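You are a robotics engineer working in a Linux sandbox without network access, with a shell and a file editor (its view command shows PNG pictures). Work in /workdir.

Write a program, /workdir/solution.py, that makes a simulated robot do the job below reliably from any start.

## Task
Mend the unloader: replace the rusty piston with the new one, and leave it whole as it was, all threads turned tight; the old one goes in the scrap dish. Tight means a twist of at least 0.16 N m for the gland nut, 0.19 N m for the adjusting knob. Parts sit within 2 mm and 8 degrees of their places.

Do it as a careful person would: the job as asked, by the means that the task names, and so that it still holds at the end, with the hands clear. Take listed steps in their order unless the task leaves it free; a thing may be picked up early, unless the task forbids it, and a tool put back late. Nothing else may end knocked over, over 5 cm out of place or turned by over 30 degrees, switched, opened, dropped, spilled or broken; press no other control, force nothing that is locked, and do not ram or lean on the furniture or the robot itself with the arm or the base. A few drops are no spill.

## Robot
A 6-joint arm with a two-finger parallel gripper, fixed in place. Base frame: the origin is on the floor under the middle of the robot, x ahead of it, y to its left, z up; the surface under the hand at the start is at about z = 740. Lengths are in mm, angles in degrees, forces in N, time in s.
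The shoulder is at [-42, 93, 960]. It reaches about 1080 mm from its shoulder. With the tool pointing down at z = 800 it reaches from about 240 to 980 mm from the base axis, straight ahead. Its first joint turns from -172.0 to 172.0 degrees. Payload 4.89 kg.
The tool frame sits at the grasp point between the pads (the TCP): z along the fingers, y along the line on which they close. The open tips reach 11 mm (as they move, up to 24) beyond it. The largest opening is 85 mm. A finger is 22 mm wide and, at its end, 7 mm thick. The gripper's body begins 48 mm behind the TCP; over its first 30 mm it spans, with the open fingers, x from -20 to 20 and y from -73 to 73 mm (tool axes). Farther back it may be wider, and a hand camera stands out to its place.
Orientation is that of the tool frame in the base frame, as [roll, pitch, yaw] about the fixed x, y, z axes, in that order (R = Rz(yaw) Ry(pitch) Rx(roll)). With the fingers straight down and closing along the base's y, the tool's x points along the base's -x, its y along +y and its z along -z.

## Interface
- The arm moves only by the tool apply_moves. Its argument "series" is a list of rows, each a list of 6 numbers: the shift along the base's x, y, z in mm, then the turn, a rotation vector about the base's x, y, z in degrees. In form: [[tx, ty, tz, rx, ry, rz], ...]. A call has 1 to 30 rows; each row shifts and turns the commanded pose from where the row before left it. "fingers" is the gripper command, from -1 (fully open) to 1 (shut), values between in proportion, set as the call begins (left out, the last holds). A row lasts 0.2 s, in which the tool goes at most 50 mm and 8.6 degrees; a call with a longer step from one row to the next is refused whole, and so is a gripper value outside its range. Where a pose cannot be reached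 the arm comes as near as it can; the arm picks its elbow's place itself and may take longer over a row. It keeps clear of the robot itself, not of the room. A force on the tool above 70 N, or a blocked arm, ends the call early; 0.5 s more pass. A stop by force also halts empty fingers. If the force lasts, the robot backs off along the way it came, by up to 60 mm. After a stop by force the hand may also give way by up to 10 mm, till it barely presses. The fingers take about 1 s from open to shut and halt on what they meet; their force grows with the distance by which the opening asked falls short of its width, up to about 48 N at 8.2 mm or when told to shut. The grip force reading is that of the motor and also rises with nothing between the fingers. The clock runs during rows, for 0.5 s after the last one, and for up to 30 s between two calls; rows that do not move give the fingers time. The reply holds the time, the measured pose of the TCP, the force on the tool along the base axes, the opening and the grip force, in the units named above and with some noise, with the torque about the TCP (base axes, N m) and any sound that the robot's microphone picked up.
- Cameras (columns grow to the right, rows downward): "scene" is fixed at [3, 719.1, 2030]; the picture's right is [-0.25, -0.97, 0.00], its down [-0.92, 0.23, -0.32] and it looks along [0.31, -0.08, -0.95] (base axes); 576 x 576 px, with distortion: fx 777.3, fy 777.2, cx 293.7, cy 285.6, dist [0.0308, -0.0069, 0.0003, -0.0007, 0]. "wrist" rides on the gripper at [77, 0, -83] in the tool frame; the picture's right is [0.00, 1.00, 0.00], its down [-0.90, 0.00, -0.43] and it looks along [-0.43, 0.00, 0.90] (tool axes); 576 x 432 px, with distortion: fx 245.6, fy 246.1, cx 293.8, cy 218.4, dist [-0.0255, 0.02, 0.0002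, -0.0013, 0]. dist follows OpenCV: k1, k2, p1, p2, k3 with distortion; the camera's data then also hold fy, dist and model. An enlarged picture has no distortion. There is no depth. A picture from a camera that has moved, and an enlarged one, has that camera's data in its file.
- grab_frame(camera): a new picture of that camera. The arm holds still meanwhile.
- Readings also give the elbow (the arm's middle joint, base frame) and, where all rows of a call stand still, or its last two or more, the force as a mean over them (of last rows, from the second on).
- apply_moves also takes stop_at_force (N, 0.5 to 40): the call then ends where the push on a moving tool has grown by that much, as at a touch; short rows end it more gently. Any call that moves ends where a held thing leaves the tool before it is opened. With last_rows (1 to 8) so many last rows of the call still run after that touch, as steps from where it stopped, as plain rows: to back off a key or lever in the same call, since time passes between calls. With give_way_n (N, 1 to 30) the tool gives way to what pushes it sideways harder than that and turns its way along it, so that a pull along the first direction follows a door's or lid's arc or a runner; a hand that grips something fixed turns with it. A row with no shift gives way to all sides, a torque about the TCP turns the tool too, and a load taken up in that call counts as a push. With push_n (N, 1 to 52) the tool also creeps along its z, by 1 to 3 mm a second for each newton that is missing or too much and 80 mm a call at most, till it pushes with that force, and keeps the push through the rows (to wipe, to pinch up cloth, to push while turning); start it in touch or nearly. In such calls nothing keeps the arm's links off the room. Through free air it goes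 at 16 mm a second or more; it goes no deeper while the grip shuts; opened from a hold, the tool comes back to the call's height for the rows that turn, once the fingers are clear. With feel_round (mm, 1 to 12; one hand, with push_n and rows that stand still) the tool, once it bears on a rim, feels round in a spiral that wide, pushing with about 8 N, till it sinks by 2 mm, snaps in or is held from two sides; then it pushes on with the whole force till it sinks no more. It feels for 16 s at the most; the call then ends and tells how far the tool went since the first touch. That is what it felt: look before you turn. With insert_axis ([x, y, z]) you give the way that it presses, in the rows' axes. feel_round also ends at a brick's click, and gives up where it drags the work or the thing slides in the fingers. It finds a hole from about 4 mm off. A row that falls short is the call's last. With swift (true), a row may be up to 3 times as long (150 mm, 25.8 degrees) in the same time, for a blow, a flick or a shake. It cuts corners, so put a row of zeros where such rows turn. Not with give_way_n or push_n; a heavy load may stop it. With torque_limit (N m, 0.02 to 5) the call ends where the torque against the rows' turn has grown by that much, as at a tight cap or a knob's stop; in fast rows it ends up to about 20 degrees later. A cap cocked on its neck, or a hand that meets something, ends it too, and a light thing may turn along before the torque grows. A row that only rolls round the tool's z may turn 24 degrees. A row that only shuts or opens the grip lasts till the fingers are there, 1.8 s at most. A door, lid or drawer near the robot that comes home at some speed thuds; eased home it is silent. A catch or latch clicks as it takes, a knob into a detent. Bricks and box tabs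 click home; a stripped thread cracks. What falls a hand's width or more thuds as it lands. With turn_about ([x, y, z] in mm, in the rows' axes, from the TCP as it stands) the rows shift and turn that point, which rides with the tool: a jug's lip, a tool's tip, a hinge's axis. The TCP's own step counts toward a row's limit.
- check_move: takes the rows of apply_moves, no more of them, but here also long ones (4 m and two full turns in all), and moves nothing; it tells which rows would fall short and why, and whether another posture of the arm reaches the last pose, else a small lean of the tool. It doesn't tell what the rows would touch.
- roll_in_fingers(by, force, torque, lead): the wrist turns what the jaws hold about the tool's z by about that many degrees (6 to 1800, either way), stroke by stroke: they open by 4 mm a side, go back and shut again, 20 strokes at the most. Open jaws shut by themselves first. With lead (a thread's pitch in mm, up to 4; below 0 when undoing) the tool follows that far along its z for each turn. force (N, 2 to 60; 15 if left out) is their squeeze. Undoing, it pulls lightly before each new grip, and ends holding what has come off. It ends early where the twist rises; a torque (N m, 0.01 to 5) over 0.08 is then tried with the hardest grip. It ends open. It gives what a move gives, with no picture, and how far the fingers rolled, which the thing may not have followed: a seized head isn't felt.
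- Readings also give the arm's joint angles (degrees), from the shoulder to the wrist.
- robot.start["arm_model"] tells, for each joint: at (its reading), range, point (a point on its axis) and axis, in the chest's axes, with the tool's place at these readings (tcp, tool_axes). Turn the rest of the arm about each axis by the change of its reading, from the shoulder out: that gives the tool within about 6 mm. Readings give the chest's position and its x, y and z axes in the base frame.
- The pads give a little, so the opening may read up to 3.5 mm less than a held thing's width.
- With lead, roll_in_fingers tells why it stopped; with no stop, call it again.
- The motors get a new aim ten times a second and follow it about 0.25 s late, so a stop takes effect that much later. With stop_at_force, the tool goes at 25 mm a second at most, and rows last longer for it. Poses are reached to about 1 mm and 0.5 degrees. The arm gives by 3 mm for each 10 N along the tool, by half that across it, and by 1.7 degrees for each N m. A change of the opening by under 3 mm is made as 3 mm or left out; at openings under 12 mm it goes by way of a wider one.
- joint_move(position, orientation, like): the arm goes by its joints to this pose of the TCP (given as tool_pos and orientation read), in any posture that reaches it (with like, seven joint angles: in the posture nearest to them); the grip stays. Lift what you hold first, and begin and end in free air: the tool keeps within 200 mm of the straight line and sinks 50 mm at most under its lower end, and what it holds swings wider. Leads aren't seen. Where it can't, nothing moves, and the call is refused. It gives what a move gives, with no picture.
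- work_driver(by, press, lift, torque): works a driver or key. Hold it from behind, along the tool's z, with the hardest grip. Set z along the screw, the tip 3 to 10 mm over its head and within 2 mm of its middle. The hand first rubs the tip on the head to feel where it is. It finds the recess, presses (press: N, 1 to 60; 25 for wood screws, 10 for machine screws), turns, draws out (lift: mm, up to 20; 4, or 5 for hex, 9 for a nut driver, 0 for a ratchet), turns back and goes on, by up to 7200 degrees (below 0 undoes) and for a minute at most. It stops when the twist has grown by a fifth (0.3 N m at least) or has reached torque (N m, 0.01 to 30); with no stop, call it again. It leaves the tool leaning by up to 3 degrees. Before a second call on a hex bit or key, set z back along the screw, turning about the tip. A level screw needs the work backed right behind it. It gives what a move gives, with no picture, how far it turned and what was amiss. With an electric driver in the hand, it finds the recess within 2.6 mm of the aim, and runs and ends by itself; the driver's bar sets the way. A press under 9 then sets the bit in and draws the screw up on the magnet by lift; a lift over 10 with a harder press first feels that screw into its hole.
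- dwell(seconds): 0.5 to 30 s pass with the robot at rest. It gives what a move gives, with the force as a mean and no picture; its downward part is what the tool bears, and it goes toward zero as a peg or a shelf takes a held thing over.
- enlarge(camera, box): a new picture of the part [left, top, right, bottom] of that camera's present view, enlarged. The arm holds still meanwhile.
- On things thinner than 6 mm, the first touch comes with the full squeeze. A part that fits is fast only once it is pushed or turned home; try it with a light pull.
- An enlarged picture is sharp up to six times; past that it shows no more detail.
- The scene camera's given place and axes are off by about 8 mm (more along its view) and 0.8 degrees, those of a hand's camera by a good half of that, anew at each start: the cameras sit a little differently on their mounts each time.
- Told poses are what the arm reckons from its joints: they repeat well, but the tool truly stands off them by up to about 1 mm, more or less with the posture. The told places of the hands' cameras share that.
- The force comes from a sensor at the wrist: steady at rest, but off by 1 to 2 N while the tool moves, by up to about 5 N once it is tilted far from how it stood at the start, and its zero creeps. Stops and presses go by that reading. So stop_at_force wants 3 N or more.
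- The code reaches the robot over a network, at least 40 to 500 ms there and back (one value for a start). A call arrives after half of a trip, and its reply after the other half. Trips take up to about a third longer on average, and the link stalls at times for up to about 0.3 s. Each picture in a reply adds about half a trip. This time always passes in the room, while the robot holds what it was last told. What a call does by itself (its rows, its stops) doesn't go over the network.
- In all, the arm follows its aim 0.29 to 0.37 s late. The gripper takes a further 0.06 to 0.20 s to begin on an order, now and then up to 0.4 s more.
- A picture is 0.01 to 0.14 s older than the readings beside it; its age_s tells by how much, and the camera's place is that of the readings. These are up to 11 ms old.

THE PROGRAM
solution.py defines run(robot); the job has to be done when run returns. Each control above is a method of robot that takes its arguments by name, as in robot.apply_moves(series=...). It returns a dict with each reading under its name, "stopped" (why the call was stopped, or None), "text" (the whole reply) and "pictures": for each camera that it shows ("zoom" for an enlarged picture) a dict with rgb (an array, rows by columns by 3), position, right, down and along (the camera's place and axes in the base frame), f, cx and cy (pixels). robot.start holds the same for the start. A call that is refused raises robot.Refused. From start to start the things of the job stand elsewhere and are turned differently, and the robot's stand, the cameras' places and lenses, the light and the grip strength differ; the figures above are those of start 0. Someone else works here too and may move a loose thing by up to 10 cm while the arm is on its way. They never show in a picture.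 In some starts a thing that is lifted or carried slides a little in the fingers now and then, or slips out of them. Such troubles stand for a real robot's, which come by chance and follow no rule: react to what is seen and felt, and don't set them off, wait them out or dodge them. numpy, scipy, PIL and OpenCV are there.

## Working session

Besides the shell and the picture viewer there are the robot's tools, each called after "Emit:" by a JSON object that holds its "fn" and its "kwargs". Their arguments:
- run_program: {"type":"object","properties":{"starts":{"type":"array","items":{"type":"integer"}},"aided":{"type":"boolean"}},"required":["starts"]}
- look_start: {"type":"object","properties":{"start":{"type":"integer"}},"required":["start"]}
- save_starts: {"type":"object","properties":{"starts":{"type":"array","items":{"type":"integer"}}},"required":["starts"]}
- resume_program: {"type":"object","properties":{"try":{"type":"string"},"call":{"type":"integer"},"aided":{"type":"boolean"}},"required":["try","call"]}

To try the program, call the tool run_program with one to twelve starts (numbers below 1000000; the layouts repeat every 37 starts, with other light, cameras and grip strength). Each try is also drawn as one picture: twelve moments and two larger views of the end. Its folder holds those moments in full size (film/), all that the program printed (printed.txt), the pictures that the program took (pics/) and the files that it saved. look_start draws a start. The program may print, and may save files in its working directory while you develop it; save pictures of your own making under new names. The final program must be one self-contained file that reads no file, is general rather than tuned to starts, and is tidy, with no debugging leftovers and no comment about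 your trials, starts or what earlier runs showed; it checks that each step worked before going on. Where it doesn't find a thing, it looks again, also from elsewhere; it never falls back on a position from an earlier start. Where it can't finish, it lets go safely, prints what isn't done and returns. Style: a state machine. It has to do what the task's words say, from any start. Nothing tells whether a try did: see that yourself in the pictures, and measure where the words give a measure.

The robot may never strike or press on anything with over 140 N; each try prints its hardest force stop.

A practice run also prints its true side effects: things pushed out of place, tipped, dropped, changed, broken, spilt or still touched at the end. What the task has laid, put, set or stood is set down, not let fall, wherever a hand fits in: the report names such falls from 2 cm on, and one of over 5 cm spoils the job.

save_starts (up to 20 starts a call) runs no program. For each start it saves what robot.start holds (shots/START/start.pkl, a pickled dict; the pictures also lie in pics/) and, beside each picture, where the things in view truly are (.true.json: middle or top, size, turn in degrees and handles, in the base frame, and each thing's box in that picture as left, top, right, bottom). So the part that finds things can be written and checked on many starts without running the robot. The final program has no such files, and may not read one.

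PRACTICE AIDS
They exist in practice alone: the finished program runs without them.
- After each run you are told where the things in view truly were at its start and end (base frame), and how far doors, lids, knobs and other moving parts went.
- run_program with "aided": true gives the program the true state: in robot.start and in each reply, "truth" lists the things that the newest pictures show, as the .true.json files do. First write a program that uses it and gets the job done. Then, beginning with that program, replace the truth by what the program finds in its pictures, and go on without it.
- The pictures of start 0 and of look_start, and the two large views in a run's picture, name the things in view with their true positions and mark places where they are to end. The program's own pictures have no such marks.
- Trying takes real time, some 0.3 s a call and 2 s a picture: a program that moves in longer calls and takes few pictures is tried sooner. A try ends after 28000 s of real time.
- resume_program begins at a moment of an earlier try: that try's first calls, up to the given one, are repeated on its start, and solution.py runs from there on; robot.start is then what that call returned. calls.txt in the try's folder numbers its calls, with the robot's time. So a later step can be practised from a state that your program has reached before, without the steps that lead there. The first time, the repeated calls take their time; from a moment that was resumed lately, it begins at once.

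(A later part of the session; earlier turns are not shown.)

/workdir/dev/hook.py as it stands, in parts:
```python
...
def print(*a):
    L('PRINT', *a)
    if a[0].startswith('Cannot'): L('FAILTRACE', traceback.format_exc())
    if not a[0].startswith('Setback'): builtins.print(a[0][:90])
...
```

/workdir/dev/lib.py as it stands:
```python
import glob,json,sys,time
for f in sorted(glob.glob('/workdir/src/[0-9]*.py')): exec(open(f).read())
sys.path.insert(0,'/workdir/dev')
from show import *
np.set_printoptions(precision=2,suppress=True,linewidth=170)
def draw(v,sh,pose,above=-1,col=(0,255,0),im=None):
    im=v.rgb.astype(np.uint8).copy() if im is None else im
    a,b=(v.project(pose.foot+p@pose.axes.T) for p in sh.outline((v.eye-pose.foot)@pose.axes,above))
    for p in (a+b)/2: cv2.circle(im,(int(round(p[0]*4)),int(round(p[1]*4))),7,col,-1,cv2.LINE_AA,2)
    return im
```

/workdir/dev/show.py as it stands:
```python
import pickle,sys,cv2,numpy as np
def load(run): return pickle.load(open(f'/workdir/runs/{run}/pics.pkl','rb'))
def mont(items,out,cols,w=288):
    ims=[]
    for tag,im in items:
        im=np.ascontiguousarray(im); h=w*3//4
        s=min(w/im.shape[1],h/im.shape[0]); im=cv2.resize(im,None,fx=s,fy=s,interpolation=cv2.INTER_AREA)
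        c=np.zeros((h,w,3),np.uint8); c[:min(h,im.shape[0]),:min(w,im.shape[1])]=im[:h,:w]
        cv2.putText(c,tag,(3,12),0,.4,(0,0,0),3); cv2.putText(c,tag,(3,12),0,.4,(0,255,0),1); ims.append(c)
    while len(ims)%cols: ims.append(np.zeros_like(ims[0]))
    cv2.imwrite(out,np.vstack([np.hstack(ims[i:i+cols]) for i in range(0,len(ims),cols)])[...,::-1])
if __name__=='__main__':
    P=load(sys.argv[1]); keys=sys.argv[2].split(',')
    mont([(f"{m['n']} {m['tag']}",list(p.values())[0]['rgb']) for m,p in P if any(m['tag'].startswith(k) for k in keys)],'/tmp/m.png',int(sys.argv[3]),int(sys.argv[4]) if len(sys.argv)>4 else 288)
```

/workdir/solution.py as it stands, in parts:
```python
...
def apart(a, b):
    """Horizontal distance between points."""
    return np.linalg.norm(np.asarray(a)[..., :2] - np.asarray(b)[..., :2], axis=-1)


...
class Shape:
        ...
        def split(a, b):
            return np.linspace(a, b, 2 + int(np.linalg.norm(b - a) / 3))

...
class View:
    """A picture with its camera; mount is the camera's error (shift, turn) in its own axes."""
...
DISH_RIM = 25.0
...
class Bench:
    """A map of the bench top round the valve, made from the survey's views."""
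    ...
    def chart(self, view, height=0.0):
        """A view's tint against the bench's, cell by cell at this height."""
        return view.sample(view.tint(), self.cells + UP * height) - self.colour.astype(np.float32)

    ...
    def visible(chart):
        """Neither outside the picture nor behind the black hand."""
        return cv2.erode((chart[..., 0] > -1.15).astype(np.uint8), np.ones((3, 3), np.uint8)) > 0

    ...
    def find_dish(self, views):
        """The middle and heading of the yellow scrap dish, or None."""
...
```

View /tmp/end.png

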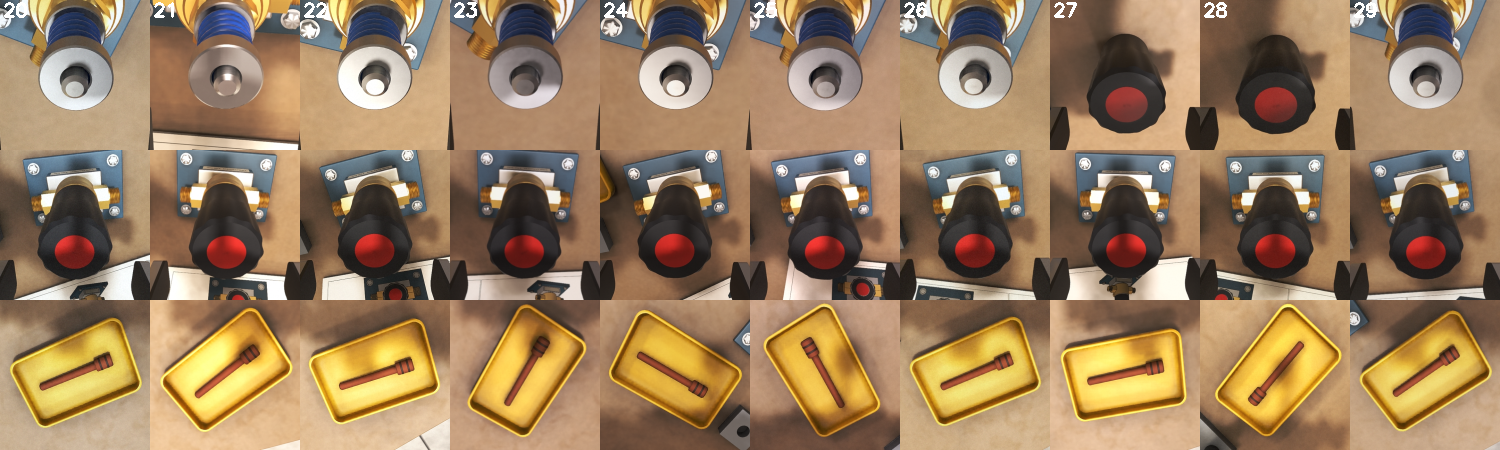

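View /workdir/runs/038_start25/film.png

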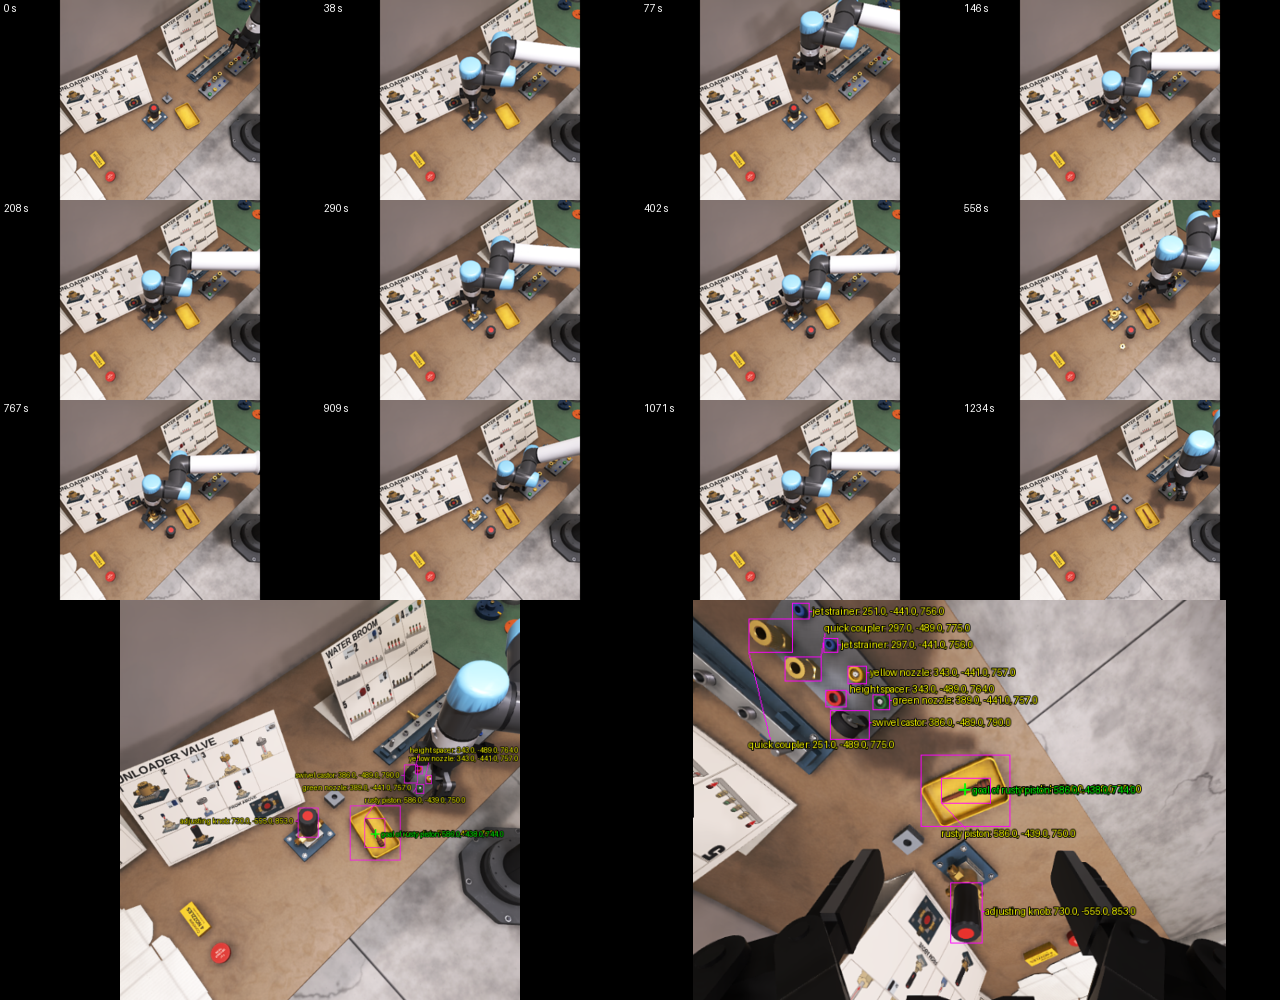

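Emit:
{"fn": "run_program", "kwargs": {"starts": [30,31,32,33,34,35,36]}}

```text
start 30: the program ran to its end; ended at 621 s after 295 calls; force stops 0; side effects: none; picture: runs/039_start30/film.png
truly, at the start (base frame, mm): new piston middle [545.0, 595.0, 790.0], turned -90.0 degrees; adjusting knob middle [505.0, 730.0, 853.0], turned -90.0 degrees; scrap top [326.0, 587.0, 744.0], turned -101.0 degrees; spray bar middle [572.0, 195.0, 777.0], turned -90.0 degrees; quick coupler middle [439.0, 251.0, 775.0], turned -90.0 degrees; broom leaflet middle [754.0, 195.0, 873.0], turned -90.0 degrees; quick coupler middle [439.0, 297.0, 775.0], turned -90.0 degrees; jet strainer middle [391.0, 251.0, 756.0], turned -90.0 degrees; swivel castor middle [439.0, 386.0, 790.0], turned -90.0 degrees; height spacer middle [439.0, 343.0, 764.0], turned -90.0 degrees; jet strainer middle [391.0, 297.0, 756.0], turned -90.0 degrees; yellow nozzle middle [391.0, 343.0, 757.0], turned -90.0 degrees; green nozzle middle [391.0, 389.0, 757.0], turned -90.0 degrees
truly, at the end (base frame, mm): new piston middle [545.0, 595.0, 790.0], turned -90.0 degrees; spring washer middle [534.0, 481.0, 744.0], turned -148.0 degrees; valve spring middle [450.0, 530.0, 755.0], turned -95.0 degrees; spring washer middle [450.0, 602.0, 744.0], turned -91.0 degrees; gland nut middle [341.0, 793.0, 749.0], turned -79.0 degrees; adjusting knob middle [377.0, 720.0, 783.0], turned 165.0 degrees; rusty piston middle [484.0, 678.0, 780.0], turned -45.0 degrees; scrap top [326.0, 587.0, 744.0], turned -101.0 degrees; swivel castor middle [439.0, 386.0, 790.0], turned -90.0 degrees; green nozzle middle [391.0, 389.0, 757.0], turned -90.0 degrees; scrap dish middle [326.0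, 587.0, 752.0], turned -101.0 degrees; yellow nozzle middle [391.0, 343.0, 757.0], turned -90.0 degrees; height spacer middle [439.0, 343.0, 764.0], turned -90.0 degrees; quick coupler middle [439.0, 297.0, 775.0], turned -90.0 degrees; jet strainer middle [391.0, 297.0, 756.0], turned -90.0 degrees; quick coupler middle [439.0, 251.0, 775.0], turned -90.0 degrees
truly, parts that move: service kit box right front ear turns from 90 (shut) to 0 (open) degrees: -0 at the start, -0 to -0 on the way, -0 at the end; service kit box right side turns from 90 (shut) to 0 (open) degrees: 0 at the start, 0 to 0 on the way, 0 at the end; service kit box right back ear turns from 90 (shut) to 0 (open) degrees: 0 at the start, 0 to 0 on the way, 0 at the end
Cannot go on: the scrap dish was not found.
Not done: scrap the rusty piston; fit the new piston; fit the gland nut; fit the lower washer; fit the valve spring; fit the top washer; fit the adjusting knob.

start 31: the program ran to its end; ended at 1106 s after 510 calls; force stops 0; side effects: none; picture: runs/039_start31/film.png
truly, at the start (base frame, mm): new piston middle [495.0, -595.0, 790.0], turned 180.0 degrees; adjusting knob middle [630.0, -555.0, 853.0], turned 180.0 degrees; scrap top [493.0, -389.0, 744.0], turned -145.0 degrees; quick coupler middle [151.0, -489.0, 775.0], turned 180.0 degrees; quick coupler middle [197.0, -489.0, 775.0], turned -180.0 degrees; jet strainer middle [151.0, -441.0, 756.0], turned 180.0 degrees; jet strainer middle [197.0, -441.0, 756.0], turned 180.0 degrees; swivel castor middle [286.0, -489.0, 790.0], turned -180.0 degrees; height spacer middle [243.0, -489.0, 764.0], turned -180.0 degrees; yellow nozzle middle [243.0, -441.0, 757.0], turned -180.0 degrees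; spray bar middle [95.0, -622.0, 777.0], turned -180.0 degrees; green nozzle middle [289.0, -441.0, 757.0], turned -180.0 degrees; broom leaflet middle [95.0, -804.0, 873.0], turned 180.0 degrees
truly, at the end (base frame, mm): adjusting knob middle [630.0, -555.0, 853.0], turned -48.0 degrees; rusty piston middle [489.0, -387.0, 750.0], turned 127.0 degrees; scrap top [493.0, -389.0, 744.0], turned -145.0 degrees; scrap dish middle [493.0, -389.0, 752.0], turned -145.0 degrees; swivel castor middle [286.0, -489.0, 790.0], turned -180.0 degrees; green nozzle middle [289.0, -441.0, 757.0], turned -180.0 degrees; yellow nozzle middle [243.0, -441.0, 757.0], turned -180.0 degrees; height spacer middle [243.0, -489.0, 764.0], turned -180.0 degrees; quick coupler middle [197.0, -489.0, 775.0], turned -180.0 degrees
truly, parts that move: service kit box right front ear turns from 90 (shut) to 0 (open) degrees: -0 at the start, -0 to -0 on the way, -0 at the end; service kit box right side turns from 90 (shut) to 0 (open) degrees: 0 at the start, 0 to 0 on the way, 0 at the end; service kit box right back ear turns from 90 (shut) to 0 (open) degrees: 0 at the start, 0 to 0 on the way, 0 at the end; service kit box wall top turns from 90 (shut) to 0 (open) degrees: -0 at the start, -0 to -0 on the way, -0 at the end; service kit box inner wall turns from 90 (shut) to 0 (open) degrees: 0 at the start, 0 to 0 on the way, 0 at the end; service kit box front wall turns from 90 (shut) to 0 (open) degrees: -0 at the start, -0 to -0 on the way, -0 at the end
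The unloader is mended.

start 32: the program ran to its end; ended at 1055 s after 509 calls; force stops 0; side effects: none; picture: runs/039_start32/film.png
truly, at the start (base frame, mm): new piston middle [495.0, 645.0, 790.0], turned -90.0 degrees; adjusting knob middle [455.0, 780.0, 853.0], turned -90.0 degrees; scrap top [312.0, 671.0, 744.0], turned -57.0 degrees; broom leaflet middle [704.0, 245.0, 873.0], turned -90.0 degrees; spray bar middle [522.0, 245.0, 777.0], turned -90.0 degrees; quick coupler middle [389.0, 301.0, 775.0], turned -90.0 degrees; quick coupler middle [389.0, 347.0, 775.0], turned -90.0 degrees; jet strainer middle [341.0, 301.0, 756.0], turned -90.0 degrees; jet strainer middle [341.0, 347.0, 756.0], turned -90.0 degrees; height spacer middle [389.0, 393.0, 764.0], turned -90.0 degrees; swivel castor middle [389.0, 436.0, 790.0], turned -90.0 degrees; yellow nozzle middle [341.0, 393.0, 757.0], turned -90.0 degrees
truly, at the end (base frame, mm): adjusting knob middle [455.0, 780.0, 853.0], turned 166.0 degrees; rusty piston middle [311.0, 669.0, 750.0], turned 44.0 degrees; scrap top [312.0, 671.0, 744.0], turned -57.0 degrees; swivel castor middle [389.0, 436.0, 790.0], turned -90.0 degrees; green nozzle middle [341.0, 439.0, 757.0], turned -90.0 degrees; scrap dish middle [312.0, 671.0, 752.0], turned -57.0 degrees; yellow nozzle middle [341.0, 393.0, 757.0], turned -90.0 degrees; height spacer middle [389.0, 393.0, 764.0], turned -90.0 degrees; quick coupler middle [389.0, 347.0, 775.0], turned -90.0 degrees; jet strainer middle [341.0, 347.0, 756.0], turned -90.0 degrees; quick coupler middle [389.0, 301.0, 775.0], turned -90.0 degrees; jet strainer middle [341.0, 301.0, 756.0], turned -90.0 degrees
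truly, parts that move: service kit box right front ear turns from 90 (shut) to 0 (open) degrees: -0 at the start, -0 to -0 on the way, -0 at the end; service kit box right side turns from 90 (shut) to 0 (open) degrees: 0 at the start, 0 to 0 on the way, 0 at the end
The unloader is mended.

start 33: the program ran to its end; ended at 1086 s after 511 calls; force stops 0; side effects: none; picture: runs/039_start33/film.png
truly, at the start (base frame, mm): new piston middle [495.0, 545.0, 790.0], turned -90.0 degrees; adjusting knob middle [455.0, 680.0, 853.0], turned -90.0 degrees; scrap top [406.0, 523.0, 744.0], turned -104.0 degrees; green nozzle middle [341.0, 339.0, 757.0], turned -90.0 degrees
truly, at the end (base frame, mm): adjusting knob middle [455.0, 680.0, 853.0], turned 163.0 degrees; rusty piston middle [408.0, 524.0, 750.0], turned -11.0 degrees; scrap top [406.0, 523.0, 744.0], turned -104.0 degrees; swivel castor middle [389.0, 336.0, 790.0], turned -90.0 degrees; scrap dish middle [406.0, 523.0, 752.0], turned -104.0 degrees; green nozzle middle [341.0, 339.0, 757.0], turned -90.0 degrees; height spacer middle [389.0, 293.0, 764.0], turned -90.0 degrees; yellow nozzle middle [341.0, 293.0, 757.0], turned -90.0 degrees; valve leaflet middle [675.0, 611.0, 873.0], turned -84.0 degrees; jet strainer middle [341.0, 247.0, 756.0], turned -90.0 degrees; quick coupler middle [389.0, 201.0, 775.0], turned -90.0 degrees; jet strainer middle [341.0, 201.0, 756.0], turned -90.0 degrees
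truly, parts that move: service kit box right front ear turns from 90 (shut) to 0 (open) degrees: -0 at the start, -0 to -0 on the way, -0 at the end; service kit box right back ear turns from 90 (shut) to 0 (open) degrees: 0 at the start, 0 to 0 on the way, 0 at the end
The unloader is mended.

start 34: the program ran to its end; ended at 1217 s after 574 calls; force stops 0; side effects: none; picture: runs/039_start34/film.png
truly, at the start (base frame, mm): new piston middle [595.0, -595.0, 790.0], turned 180.0 degrees; adjusting knob middle [730.0, -555.0, 853.0], turned 180.0 degrees; scrap top [633.0, -416.0, 744.0], turned -166.0 degrees
truly, at the end (base frame, mm): adjusting knob middle [730.0, -555.0, 853.0], turned -43.0 degrees; rusty piston middle [635.0, -415.0, 750.0], turned -72.0 degrees; scrap top [633.0, -416.0, 744.0], turned -166.0 degrees; scrap dish middle [633.0, -416.0, 752.0], turned -166.0 degrees; swivel castor middle [386.0, -489.0, 790.0], turned -180.0 degrees; green nozzle middle [389.0, -441.0, 757.0], turned -180.0 degrees; yellow nozzle middle [343.0, -441.0, 757.0], turned -180.0 degrees; height spacer middle [343.0, -489.0, 764.0], turned -180.0 degrees; quick coupler middle [297.0, -489.0, 775.0], turned -180.0 degrees; jet strainer middle [297.0, -441.0, 756.0], turned 180.0 degrees; quick coupler middle [251.0, -489.0, 775.0], turned 180.0 degrees; jet strainer middle [251.0, -441.0, 756.0], turned 180.0 degrees
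truly, parts that move: service kit box right front ear turns from 90 (shut) to 0 (open) degrees: -0 at the start, -0 to -0 on the way, -0 at the end; service kit box right side turns from 90 (shut) to 0 (open) degrees: 0 at the start, 0 to 0 on the way, 0 at the end; service kit box right back ear turns from 90 (shut) to 0 (open) degrees: 0 at the start, 0 to 0 on the way, 0 at the end; service kit box right lid wing turns from 90 (shut) to 0 (open) degrees: 0 at the start, 0 to 0 on the way, 0 at the end
Setback in PICK: the gland nut is not where it was.
The unloader is mended.

start 35: the program ran to its end; ended at 1170 s after 511 calls; force stops 0; side effects: none; picture: runs/039_start35/film.png
truly, at the start (base frame, mm): new piston middle [495.0, 495.0, 790.0], turned -90.0 degrees; adjusting knob middle [455.0, 630.0, 853.0], turned -90.0 degrees; scrap top [325.0, 535.0, 744.0], turned -12.0 degrees; swivel castor middle [389.0, 286.0, 790.0], turned -90.0 degrees; height spacer middle [389.0, 243.0, 764.0], turned -90.0 degrees; quick coupler middle [389.0, 197.0, 775.0], turned -90.0 degrees; green nozzle middle [341.0, 289.0, 757.0], turned -90.0 degrees; quick coupler middle [389.0, 151.0, 775.0], turned -90.0 degrees; yellow nozzle middle [341.0, 243.0, 757.0], turned -90.0 degrees; broom leaflet middle [704.0, 95.0, 873.0], turned -90.0 degrees; spray bar middle [522.0, 95.0, 777.0], turned -90.0 degrees; jet strainer middle [341.0, 197.0, 756.0], turned -90.0 degrees; jet strainer middle [341.0, 151.0, 756.0], turned -90.0 degrees; valve leaflet middle [667.0, 662.0, 873.0], turned -90.0 degrees; scrap dish middle [325.0, 535.0, 752.0], turned -12.0 degrees
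truly, at the end (base frame, mm): adjusting knob middle [455.0, 630.0, 853.0], turned 46.0 degrees; rusty piston middle [326.0, 534.0, 750.0], turned -98.0 degrees; scrap top [325.0, 535.0, 744.0], turned -12.0 degrees; scrap dish middle [325.0, 535.0, 752.0], turned -12.0 degrees; swivel castor middle [389.0, 286.0, 790.0], turned -90.0 degrees; green nozzle middle [341.0, 289.0, 757.0], turned -90.0 degrees; yellow nozzle middle [341.0, 243.0, 757.0], turned -90.0 degrees; height spacer middle [389.0, 243.0, 764.0], turned -90.0 degrees; valve leaflet middle [667.0, 662.0, 873.0], turned -90.0 degrees; quick coupler middle [389.0, 197.0, 775.0], turned -90.0 degrees
truly, parts that move: service kit box right front ear turns from 90 (shut) to 0 (open) degrees: -0 at the start, -0 to -0 on the way, -0 at the end; service kit box right side turns from 90 (shut) to 0 (open) degrees: 0 at the start, 0 to 0 on the way, 0 at the end; service kit box right back ear turns from 90 (shut) to 0 (open) degrees: 0 at the start, 0 to 0 on the way, 0 at the end; service kit box wall top turns from 90 (shut) to 0 (open) degrees: -0 at the start, -0 to -0 on the way, -0 at the end; service kit box front wall turns from 90 (shut) to 0 (open) degrees: -0 at the start, -0 to -0 on the way, -0 at the end; service kit box inner wall turns from 90 (shut) to 0 (open) degrees: 0 at the start, 0 to 0 on the way, 0 at the end; service kit box right lid wing turns from 90 (shut) to 0 (open) degrees: 0 at the start, 0 to 0 on the way, 0 at the end
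The unloader is mended.

start 36: the program ran to its end; ended at 1234 s after 573 calls; force stops 0; side effects: none; picture: runs/039_start36/film.png
truly, at the start (base frame, mm): new piston middle [495.0, 595.0, 790.0], turned -90.0 degrees; adjusting knob middle [455.0, 730.0, 853.0], turned -90.0 degrees; scrap top [350.0, 537.0, 744.0], turned -73.0 degrees; swivel castor middle [389.0, 386.0, 790.0], turned -90.0 degrees; quick coupler middle [389.0, 297.0, 775.0], turned -90.0 degrees; quick coupler middle [389.0, 251.0, 775.0], turned -90.0 degrees; height spacer middle [389.0, 343.0, 764.0], turned -90.0 degrees; spray bar middle [522.0, 195.0, 777.0], turned -90.0 degrees; broom leaflet middle [704.0, 195.0, 873.0], turned -90.0 degrees; jet strainer middle [341.0, 297.0, 756.0], turned -90.0 degrees; yellow nozzle middle [341.0, 343.0, 757.0], turned -90.0 degrees; jet strainer middle [341.0, 251.0, 756.0], turned -90.0 degrees; green nozzle middle [341.0, 389.0, 757.0], turned -90.0 degrees
truly, at the end (base frame, mm): adjusting knob middle [455.0, 730.0, 853.0], turned 41.0 degrees; rusty piston middle [350.0, 536.0, 750.0], turned 23.0 degrees; scrap top [350.0, 537.0, 744.0], turned -73.0 degrees; swivel castor middle [389.0, 386.0, 790.0], turned -90.0 degrees; scrap dish middle [350.0, 537.0, 752.0], turned -73.0 degrees; green nozzle middle [341.0, 389.0, 757.0], turned -90.0 degrees; height spacer middle [389.0, 343.0, 764.0], turned -90.0 degrees; yellow nozzle middle [341.0, 343.0, 757.0], turned -90.0 degrees; quick coupler middle [389.0, 297.0, 775.0], turned -90.0 degrees; jet strainer middle [341.0, 297.0, 756.0], turned -90.0 degrees; quick coupler middle [389.0, 251.0, 775.0], turned -90.0 degrees; jet strainer middle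 [341.0, 251.0, 756.0], turned -90.0 degrees
truly, parts that move: service kit box right front ear turns from 90 (shut) to 0 (open) degrees: -0 at the start, -0 to -0 on the way, -0 at the end; service kit box right side turns from 90 (shut) to 0 (open) degrees: 0 at the start, 0 to 0 on the way, 0 at the end; service kit box right back ear turns from 90 (shut) to 0 (open) degrees: 0 at the start, 0 to 0 on the way, 0 at the end
Setback in PICK: the lower washer is not where it was.
Setback in PICK: the arm did not get where it was sent.
The unloader is mended.
```

```bash
cd /workdir && cp solution.py dev/final_039.py && cat > /tmp/d30.py <<'E'
exec(open('/workdir/dev/lib.py').read())
from PIL import Image
def pic(f):
    j=json.load(open(f[:-4]+'.json')); j['rgb']=np.array(Image.open(f).convert('RGB')); return j
fs=sorted(glob.glob('/workdir/runs/039_start30/pics/*_wrist.png')); print([f.split('/')[-1][:3] for f in fs])
print(json.load(open(fs[3][:-4]+'.json')).keys())
V=[View(pic(f)) for f in fs]
b=Bench(np.array([505,730,740.]),V[2:6],np.array([-42.,93,960])); dish=b.find_dish(V[2:6]); print(dish,b.colour)
ims=[]
for i in range(6,len(V),5):
    print(i,b.find_dish([V[i]]),b.find_dish(V[i+1:i+5]) if i+4<len(V) else '')
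v=V[6]; ch=b.chart(v,0.75*DISH_RIM); k=np.unravel_index(apart(b.cells,dish[0]).argmin(),ch.shape[:2])
y=np.where(b.visible(ch),np.where(ch[...,2]<-0.3,255,90),0).astype(np.uint8)[k[0]-60:k[0]+60,k[1]-60:k[1]+60]
Image.fromarray(np.hstack([v.rgb.astype(np.uint8),np.dstack([cv2.resize(y,(432,432),interpolation=0)]*3)])).save('/tmp/np.png')
E
python3 /tmp/d30.py
```

```text
['000', '002', '043', '045', '048', '052', '276', '279', '281', '283', '286', '291', '294', '296', '298', '301', '306', '309', '311', '313', '316', '321', '323', '326', '328', '331']
dict_keys(['position', 'right', 'down', 'along', 'f', 'cx', 'cy', 'fy', 'dist', 'model', 'age_s'])
(array([325., 582., 740.]), 78) [ 4.83  0.27 -0.21]
6 None (array([325., 582., 740.]), 78)
11 None (array([325., 582., 740.]), 78)
16 None (array([325., 582., 740.]), 78)
21 None (array([325., 582., 740.]), 78)
```

View /tmp/np.png

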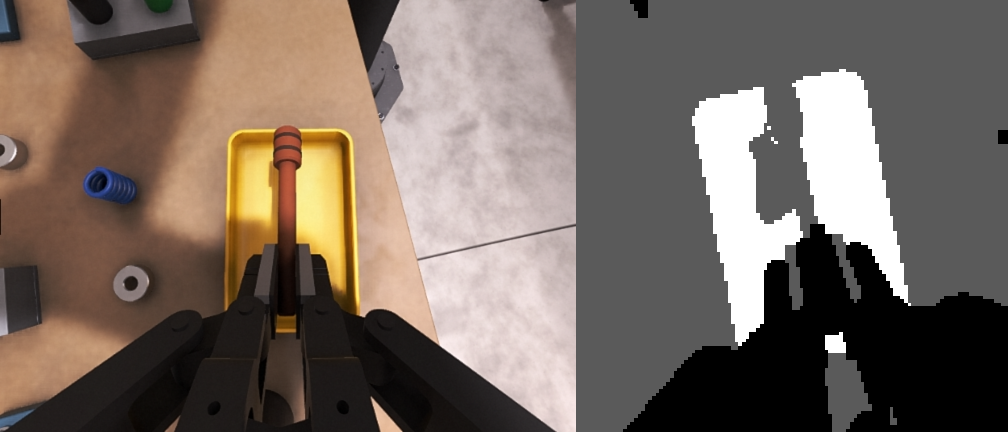

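```bash
cd /workdir && grep -n "def scrap" -A75 src/40_job.py && grep -n "def find_dish" -A70 src/30_scene.py; cat /tmp/d30.py
```

```text
807:    def scrap(self):
808-        """Lays the rusty piston in the dish. The slanting look from close by only tells whether the dish has moved;
809-        its place comes from above."""
810-        arm, site = self.arm, self.site
811-        for leeway in (13, 25, 30, 40):
812-            self.carry_to(self.dish_poses(), 50)
813-            (middle, angle), seen = site.dish, site.bench.find_dish([arm.frame()])
814-            if seen and apart(seen[0], middle) < leeway and abs(wrap(2 * (seen[1] - angle))) < 20:
815-                break
816-            site.dish = site.bench.find_dish(site.survey_views()) or seen or site.dish
817-        else:
818-            raise Failure("the scrap dish was not found")
819-        point, yaw, tilt = min(self.dish_poses(), key=lambda option: abs(option[1] - arm.yaw))
820-        arm.move(point + UP * 30, yaw, tilt, rest=0)
821-        if not arm.touch(point[2], beyond=10) or arm.position[2] > point[2] + 9:
822-            raise Setback("the rusty piston did not come down in the dish")
823-        self.release(site.level_z(DISH_RIM))
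824-        if self.is_scrapped():
825-            self.steps.pop(0)
826-        return State.NEXT_STEP
827-
828-    def is_scrapped(self):
829-        """Looks whether the rusty piston lies in the dish, under its rim."""
830-        site, part = self.site, self.site.rusty
831-        part.pose, part.trail, part.found = site.locate(part, [site.dish[0]]), (), True
832-        return (part.pose is not None and site.in_dish(part.middle(part.pose))
833-                and part.span(part.pose)[1] < site.level_z(DISH_RIM))
834-
835-    def fit(self):
836-        """Lowers the part along the valve's axis. If it is caught, it feels and hops round until it goes on."""
837-        arm, site, part = self.arm, self.site, self.part
838-        tilt, ease, options = self.held_lean(), self.ease_near(site.valve, 10), []
839-        start, entry = part.seat + part.thread, STEM_TOP if part is not site.new else BODY_TOP
840-        for yaw in arm.home(site.valve) + around(135 if abs(tilt) > 8 else 0, 45):
841-            point = self.tool_for(0.0, site.on_axis(start), yaw, tilt)
842-            options.append((ease(point, yaw, tilt, part.width + 16), point, yaw, tilt))
843-        yaw = self.carry_to(best_first(options), entry + 22 - start)[1]
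844-
845-        def caught():
846-            return self.in_hand().foot[2] > site.level_z(start + 3)
847-
848-        hops = [(0.0, 0)] + [(part.play * ring, angle) for ring in (1, 2) for angle in range(0, 360, 60 // ring)]
849-        for count, (radius, angle) in enumerate(sorted(hops, key=lambda hop: (hop[0], abs(wrap(2 * hop[1]))))):
850-            tilt = self.held_lean()
851-            seated = self.tool_for(0.0, site.on_axis(start) + level(yaw + angle) * radius, yaw, tilt)
852-            arm.move(at_height(seated, arm.aim[2]), tilt=tilt, rest=0)
853-            if count == 0 and entry > part.rim:
854-                arm.move(seated + UP * (part.rim + 8 - start), step=4.0, rest=0, stop_at_force=5)
855-            if not arm.press(seated[2] + part.rim - start, 5.0, beyond=4.0):
856-                arm.press(seated[2], 5.0)
857-            if caught() and count % 3 == 0:
858-                self.look_in_hand()
859-                if caught() and part is not site.new:
860-                    arm.feel_round()
861-                    arm.press(seated[2], 5.0)
862-            if not caught():
863-                break
864-            arm.rise(4.0, rest=0)
865-        else:
866-            raise Setback(f"the {part.name} did not go on")
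867-        if part.thread:
868-            return State.TIGHTEN
869-        self.release(site.level_z(STEM_TOP))
870-        return self.check_seat()
871-
872-    def check_seat(self):
873-        site, part = self.site, self.part
874-        part.pose, part.trail = site.height_on_valve(part, part.seat - 4, part.seat + 9), ()
875-        if part.pose is not None and part.pose.foot[2] < site.level_z(part.seat + 3.5):
876-            part.pose = Pose.upright(site.on_axis(part.seat))
877-            self.steps.pop(0)
878-        return State.NEXT_STEP
879-
880-    def twist(self):
881-        """The torque against tightening, as a mean of two readings at rest."""
882-        first = self.arm.reading["torque"][2]
135:    def find_dish(self, views):
136-        """The middle and heading of the yellow scrap dish, or None."""
137-        charts = [self.chart(view, 0.75 * DISH_RIM) for view in views]
138-        yellow = self.mean(charts, [np.where(chart[..., 2] < -0.3, 0.5, -0.5) for chart in charts])
139-        x, y = self.offsets(DISH_HALF[0] + 34)
140-        best = (0.55, None)
141-        for angle in range(0, 180, 3):
142-            c, s, _ = level(angle)
143-            beyond = np.maximum(abs(x * c + y * s) - DISH_HALF[0], abs(y * c - x * s) - DISH_HALF[1])
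144-            fit = cv2.filter2D(yellow, -1, kernel(beyond < 1, beyond < 15), borderType=cv2.BORDER_CONSTANT)
145-            if fit.max() > best[0]:
146-                best = (fit.max(), (self.cells[np.unravel_index(fit.argmax(), fit.shape)], angle))
147-        return best[1]
148-
149-    def grey_blocks(self, views):
150-        """Places that look like the new piston's holder."""
151-        charts = [self.chart(view, 0.7 * HOLDER_TOP) for view in views]
152-        grey = self.mean(charts, [(chart[..., 2] > 0.13) & (chart[..., 2] < 0.5) for chart in charts])
153-        radius = np.hypot(*self.offsets(50))
154-        return self.peaks(cv2.filter2D(grey, -1, kernel(radius < 20, (radius < 20) | (abs(radius - 42) < 8))),
155-                          0.1, 40, 6)
156-
157-    def changes(self, views, known, radius, dish):
158-        """Places of about this radius that changed since the survey, whose poses these views repeat.
159-        The known things, each given by points round it, are left out."""
160-        values, window = [], np.ones((3, 3), np.uint8)
161-        for view, before in zip(views, self.before):
162-            now = self.chart(view, 8)
163-            now -= np.median((now - before)[self.bare(before) & self.visible(before)], axis=0)
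164-            change = np.maximum(0, np.maximum(now - cv2.dilate(before, window), cv2.erode(before, window) - now))
165-            value = (np.clip((np.linalg.norm(change[..., 1:], axis=2) - 0.03) / 0.12, 0, 1)
166-                     + 0.4 * np.clip(change[..., 0] - 0.15, 0, 1))
167-            hidden = view.sample(cv2.dilate(view.cover(known), np.ones((7, 7), np.uint8)), self.cells + UP * 8)
168-            values.append(value * (hidden == 0))
169-        change = cv2.GaussianBlur(self.mean(self.before, values), (0, 0), 0.7 * radius / self.CELL)
170-        open_to_parts = (self.depth() < 25) | (apart(self.cells, self.valve) < 90) | (apart(self.cells, dish) < 90)
171-        return self.peaks(change * open_to_parts, 0.015, 25 + radius, 6)
exec(open('/workdir/dev/lib.py').read())
from PIL import Image
def pic(f):
    j=json.load(open(f[:-4]+'.json')); j['rgb']=np.array(Image.open(f).convert('RGB')); return j
fs=sorted(glob.glob('/workdir/runs/039_start30/pics/*_wrist.png')); print([f.split('/')[-1][:3] for f in fs])
print(json.load(open(fs[3][:-4]+'.json')).keys())
V=[View(pic(f)) for f in fs]
b=Bench(np.array([505,730,740.]),V[2:6],np.array([-42.,93,960])); dish=b.find_dish(V[2:6]); print(dish,b.colour)
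ims=[]
for i in range(6,len(V),5):
    print(i,b.find_dish([V[i]]),b.find_dish(V[i+1:i+5]) if i+4<len(V) else '')
v=V[6]; ch=b.chart(v,0.75*DISH_RIM); k=np.unravel_index(apart(b.cells,dish[0]).argmin(),ch.shape[:2])
y=np.where(b.visible(ch),np.where(ch[...,2]<-0.3,255,90),0).astype(np.uint8)[k[0]-60:k[0]+60,k[1]-60:k[1]+60]
Image.fromarray(np.hstack([v.rgb.astype(np.uint8),np.dstack([cv2.resize(y,(432,432),interpolation=0)]*3)])).save('/tmp/np.png')
```

```bash
cd /workdir && python3 /tmp/d30.py; sed -n 1,135p src/30_scene.py; grep -n "def dish_poses" -A22 src/40_job.py; grep -n "def survey_views" -A25 src/*.py
```

```text
['000', '002', '043', '045', '048', '052', '276', '279', '281', '283', '286', '291', '294', '296', '298', '301', '306', '309', '311', '313', '316', '321', '323', '326', '328', '331']
dict_keys(['position', 'right', 'down', 'along', 'f', 'cx', 'cy', 'fy', 'dist', 'model', 'age_s'])
(array([325., 582., 740.]), 78) [ 4.83  0.27 -0.21]
6 None (array([325., 582., 740.]), 78)
11 None (array([325., 582., 740.]), 78)
16 None (array([325., 582., 740.]), 78)
21 None (array([325., 582., 740.]), 78)


# ---------------------------------------------------------------------------------- the knob's disc

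def red_discs(view):
    """The red discs with a dark ring round them, each as its rim in pixels."""
    rgb = cv2.GaussianBlur(view.rgb, (0, 0), 0.7)
    redness = (rgb[..., 0] - rgb[..., 1:].max(axis=2)) / (rgb[..., 0] + 20)
    angles = np.linspace(0, 2 * math.pi, 48, endpoint=False)
    rims = []
    for contour in cv2.findContours((redness > 0.38).astype(np.uint8), cv2.RETR_LIST, cv2.CHAIN_APPROX_NONE)[0]:
        if cv2.contourArea(contour) < 30 or len(contour) < 12:
            continue
        centre, (a, b), angle = cv2.fitEllipse(contour)
        if min(a, b) < 0.5 * max(a, b) or abs(cv2.contourArea(contour) / (math.pi * a * b / 4) - 1) > 0.12:
            continue
        spokes = np.column_stack([(a + 1) * np.cos(angles), (b + 1) * np.sin(angles)]) @ turn(UP * angle)[:2, :2].T / 2
        steps = np.linspace(0.6, 1.4, 81)
        pixels = (centre + spokes[:, None] * steps[:, None]).astype(np.float32)
        seen = cv2.remap(rgb, pixels[..., 0], pixels[..., 1], cv2.INTER_LINEAR)
        red = seen[..., 0] - seen[..., 1]
        inner, outer = red[:, :20].mean(axis=1, keepdims=True), red[:, -10:].mean(axis=1, keepdims=True)
        ring = seen[:, -5:, 0].mean(axis=1) / seen[:, :20, 0].mean(axis=1)
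        if np.percentile(ring, 75) < 0.7:
            reach = steps[0] + 0.01 * (np.clip((red - outer) / np.maximum(inner - outer, 1), 0, 1) > 0.5).sum(axis=1)
            rims.append(centre + spokes * (reach[:, None] - 0.005))
    return rims


def disc_place(view, rim):
    """Where a level disc of the knob's size would be if it made this rim, and how unround it would be."""
    points = view.on_plane(rim, view.eye[2] - 100.0)
    centre = points.mean(axis=0)
    radii = apart(points, centre)
    return view.eye + (centre - view.eye) * DISC_RADIUS / radii.mean(), radii.std() / radii.mean()


def calibrate(pictures, rims, disc):
    """The wrist camera's mount error, the disc's place at the given height, and the misfit in mm."""
    def misfit(x):
        errors = [apart(View(picture, x[:6]).on_plane(rim, disc[2]), x[6:]) - DISC_RADIUS
                  for picture, rim in zip(pictures, rims)]
        return np.concatenate(errors + [x[:3] / 10, x[3:6]])

    result = least_squares(misfit, [0.0] * 6 + list(disc[:2]), loss="soft_l1", f_scale=0.5, diff_step=1e-6)
    return result.x[:6], at_height(result.x[6:], disc[2]), np.abs(result.fun[:-6]).mean()


# ---------------------------------------------------------------------------------- the bench

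def kernel(inner, outer):
    """Rewards a filled inner mask and a void in the rest of the outer one."""
    band = outer & ~inner
    return (inner / inner.sum() - band / band.sum()).astype(np.float32)


class Bench:
    """A map of the bench top round the valve, made from the survey's views."""

    CELL = 2.0
    REACH = 440.0

    def __init__(self, valve, views, shoulder):
        self.valve, self.z = valve, valve[2]
        x, y = np.meshgrid(around(self.REACH, self.CELL), around(self.REACH, self.CELL))
        self.cells = valve + np.dstack([x, y, np.zeros_like(x)])
        self.colour = np.zeros(3)
        near = (np.hypot(x, y) > 80) & (np.hypot(x, y) < 170)
        tints = np.vstack([self.chart(view)[near] for view in views])
        tints = tints[tints[:, 0] > 3.5]
        self.colour = np.median(tints, axis=0)
        for _ in range(3):
            self.colour = np.median(tints[np.linalg.norm((tints - self.colour)[:, 1:], axis=1) < 0.1], axis=0)
        self.before = [self.chart(view, 8) for view in views]
        charts = [self.chart(view) for view in views]
        bare = np.any([self.bare(chart) for chart in charts], axis=0).astype(np.uint8)
        bare = cv2.morphologyEx(cv2.medianBlur(bare, 5), cv2.MORPH_OPEN, np.ones((7, 7), np.uint8))
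        patches = cv2.connectedComponents(bare)[1]
        self.free = (np.isin(patches, patches[near]) & (patches > 0)).astype(np.uint8)
        self.cards = self.find_cards(charts, shoulder)

    def chart(self, view, height=0.0):
        """A view's tint against the bench's, cell by cell at this height."""
        return view.sample(view.tint(), self.cells + UP * height) - self.colour.astype(np.float32)

    @staticmethod
    def visible(chart):
        """Neither outside the picture nor behind the black hand."""
        return cv2.erode((chart[..., 0] > -1.15).astype(np.uint8), np.ones((3, 3), np.uint8)) > 0

    @staticmethod
    def bare(tint):
        return (np.linalg.norm(tint[..., 1:], axis=-1) < 0.13) & (tint[..., 0] > -1.25)

    def mean(self, charts, values):
        """The mean of one value per chart, over the charts that show each cell."""
        seen = np.array([self.visible(chart) for chart in charts])
        return ((seen * np.array(values)).sum(axis=0) / np.maximum(seen.sum(axis=0), 1)).astype(np.float32)

    def depth(self):
        """Each cell's distance from the bare bench."""
        return cv2.distanceTransform(1 - self.free, cv2.DIST_L2, 5) * self.CELL

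    def find_cards(self, charts, shoulder):
        """Points where leaflets stand tall: well inside the wide white patches, but for the floor by the robot."""
        white = self.mean(charts, [(chart[..., 0] > 0.1) & (chart[..., 2] > 0.08) for chart in charts])
        count, patches = cv2.connectedComponents((self.depth() > 30).astype(np.uint8))
        floor = patches.flat[np.where(patches > 0, apart(self.cells, shoulder), math.inf).argmin()]
        cards = [i for i in range(1, count) if i != floor and white[patches == i].mean() > 0.55]
        return self.cells[::7, ::7][np.isin(patches[::7, ::7], cards)]

    def room(self):
        """Each cell's distance from all that is not bare bench."""
        return cv2.distanceTransform(np.pad(self.free, 1), cv2.DIST_L2, 5)[1:-1, 1:-1] * self.CELL

    def block(self, point, radius):
        self.free[apart(self.cells, point) < radius] = 0

    def clutter(self):
        """Points along the edges of all that is not bare bench."""
        edge = (self.free == 0) & (cv2.dilate(self.free, np.ones((9, 9), np.uint8)) > 0)
        return self.cells[::4, ::4][edge[::4, ::4]]

    def offsets(self, reach):
        return np.meshgrid(around(reach, self.CELL), around(reach, self.CELL))

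    def peaks(self, image, least, spacing, count):
        """The places of the highest peaks of a map."""
        image, found = image.copy(), []
        while len(found) < count and image.max() > least:
            found.append(self.cells[np.unravel_index(image.argmax(), image.shape)])
            image[apart(self.cells, found[-1]) < spacing] = 0
        return found

    def find_dish(self, views):
794:    def dish_poses(self):
795-        """The tool poses that lay the piston along the dish's middle, best first."""
796-        arm, site, part = self.arm, self.site, self.part
797-        middle, angle = site.dish
798-        tilt, ease, options = self.carry_tilt(self.held_lean())[0], self.ease_near(middle, 8), []
799-        z = self.resting_z(site.level_z(DISH_FLOOR), tilt)
800-        for swing in (0, 180, -12, 12, 168, 192):
801-            yaw = arm.near_home(middle, angle + swing)
802-            toward_top = level(yaw) * np.sign((attitude(yaw, tilt) @ self.held.axis) @ level(yaw))
803-            point = at_height(self.tool_for(0.0, middle - toward_top * part.shape.height / 2, yaw, tilt), z)
804-            options.append((ease(point, yaw, tilt, part.width + 16) - 14 * (swing % 180 > 0), point, yaw, tilt))
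805-        return best_first(options)
806-
807-    def scrap(self):
808-        """Lays the rusty piston in the dish. The slanting look from close by only tells whether the dish has moved;
809-        its place comes from above."""
810-        arm, site = self.arm, self.site
811-        for leeway in (13, 25, 30, 40):
812-            self.carry_to(self.dish_poses(), 50)
813-            (middle, angle), seen = site.dish, site.bench.find_dish([arm.frame()])
814-            if seen and apart(seen[0], middle) < leeway and abs(wrap(2 * (seen[1] - angle))) < 20:
815-                break
816-            site.dish = site.bench.find_dish(site.survey_views()) or seen or site.dish
src/40_job.py:99:    def survey_views(self):
src/40_job.py-100-        """Four views from high up that between them show the bench all round the valve."""
src/40_job.py-101-        arm, views = self.arm, []
src/40_job.py-102-        home = arm.home(self.valve)
src/40_job.py-103-        if not arm.load:
src/40_job.py-104-            arm.fingers(85)
src/40_job.py-105-        for inward, sideways, height, swing in ((80, 130, 310, 75), (200, 0, 310, 0), (80, -130, 310, -75),
src/40_job.py-106-                                                (30, 0, 260, 0)):
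src/40_job.py-107-            point = self.on_axis(height) + level(home) * inward + level(home + 90) * sideways
src/40_job.py-108-            arm.travel(arm.drawn_in([*point, home + swing, 0.0])[:3], home + swing, 0.0, self.level_z(310))
src/40_job.py-109-            views.append(arm.frame())
src/40_job.py-110-        return views
src/40_job.py-111-
src/40_job.py-112-    def coloured(self, part, view):
src/40_job.py-113-        """A mask of the pixels that have the part's colour."""
src/40_job.py-114-        tint = (view.tint(1.5) - self.bench.colour)[..., part.colour.channel]
src/40_job.py-115-        return ((tint > part.colour.least) & (tint < part.colour.most)).astype(np.uint8)
src/40_job.py-116-
src/40_job.py-117-    def is_part(self, part, fit, views, strict=1.0):
src/40_job.py-118-        """Whether a fitted (score, pose) is good enough, has the part's colour and is no other known part."""
src/40_job.py-119-        score, pose = fit
src/40_job.py-120-        twins = [other.middle(other.pose) for other in self.placed(part)
src/40_job.py-121-                 if other.shape == part.shape and other.colour == part.colour]
src/40_job.py-122-        if score < strict * part.match or any(np.linalg.norm(twin - part.middle(pose)) < 7 for twin in twins):
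src/40_job.py-123-            return False
src/40_job.py-124-        inside = np.concatenate([self.coloured(part, view)[view.cover(part.hull(pose)[-1:]) > 0] for view in views])
```

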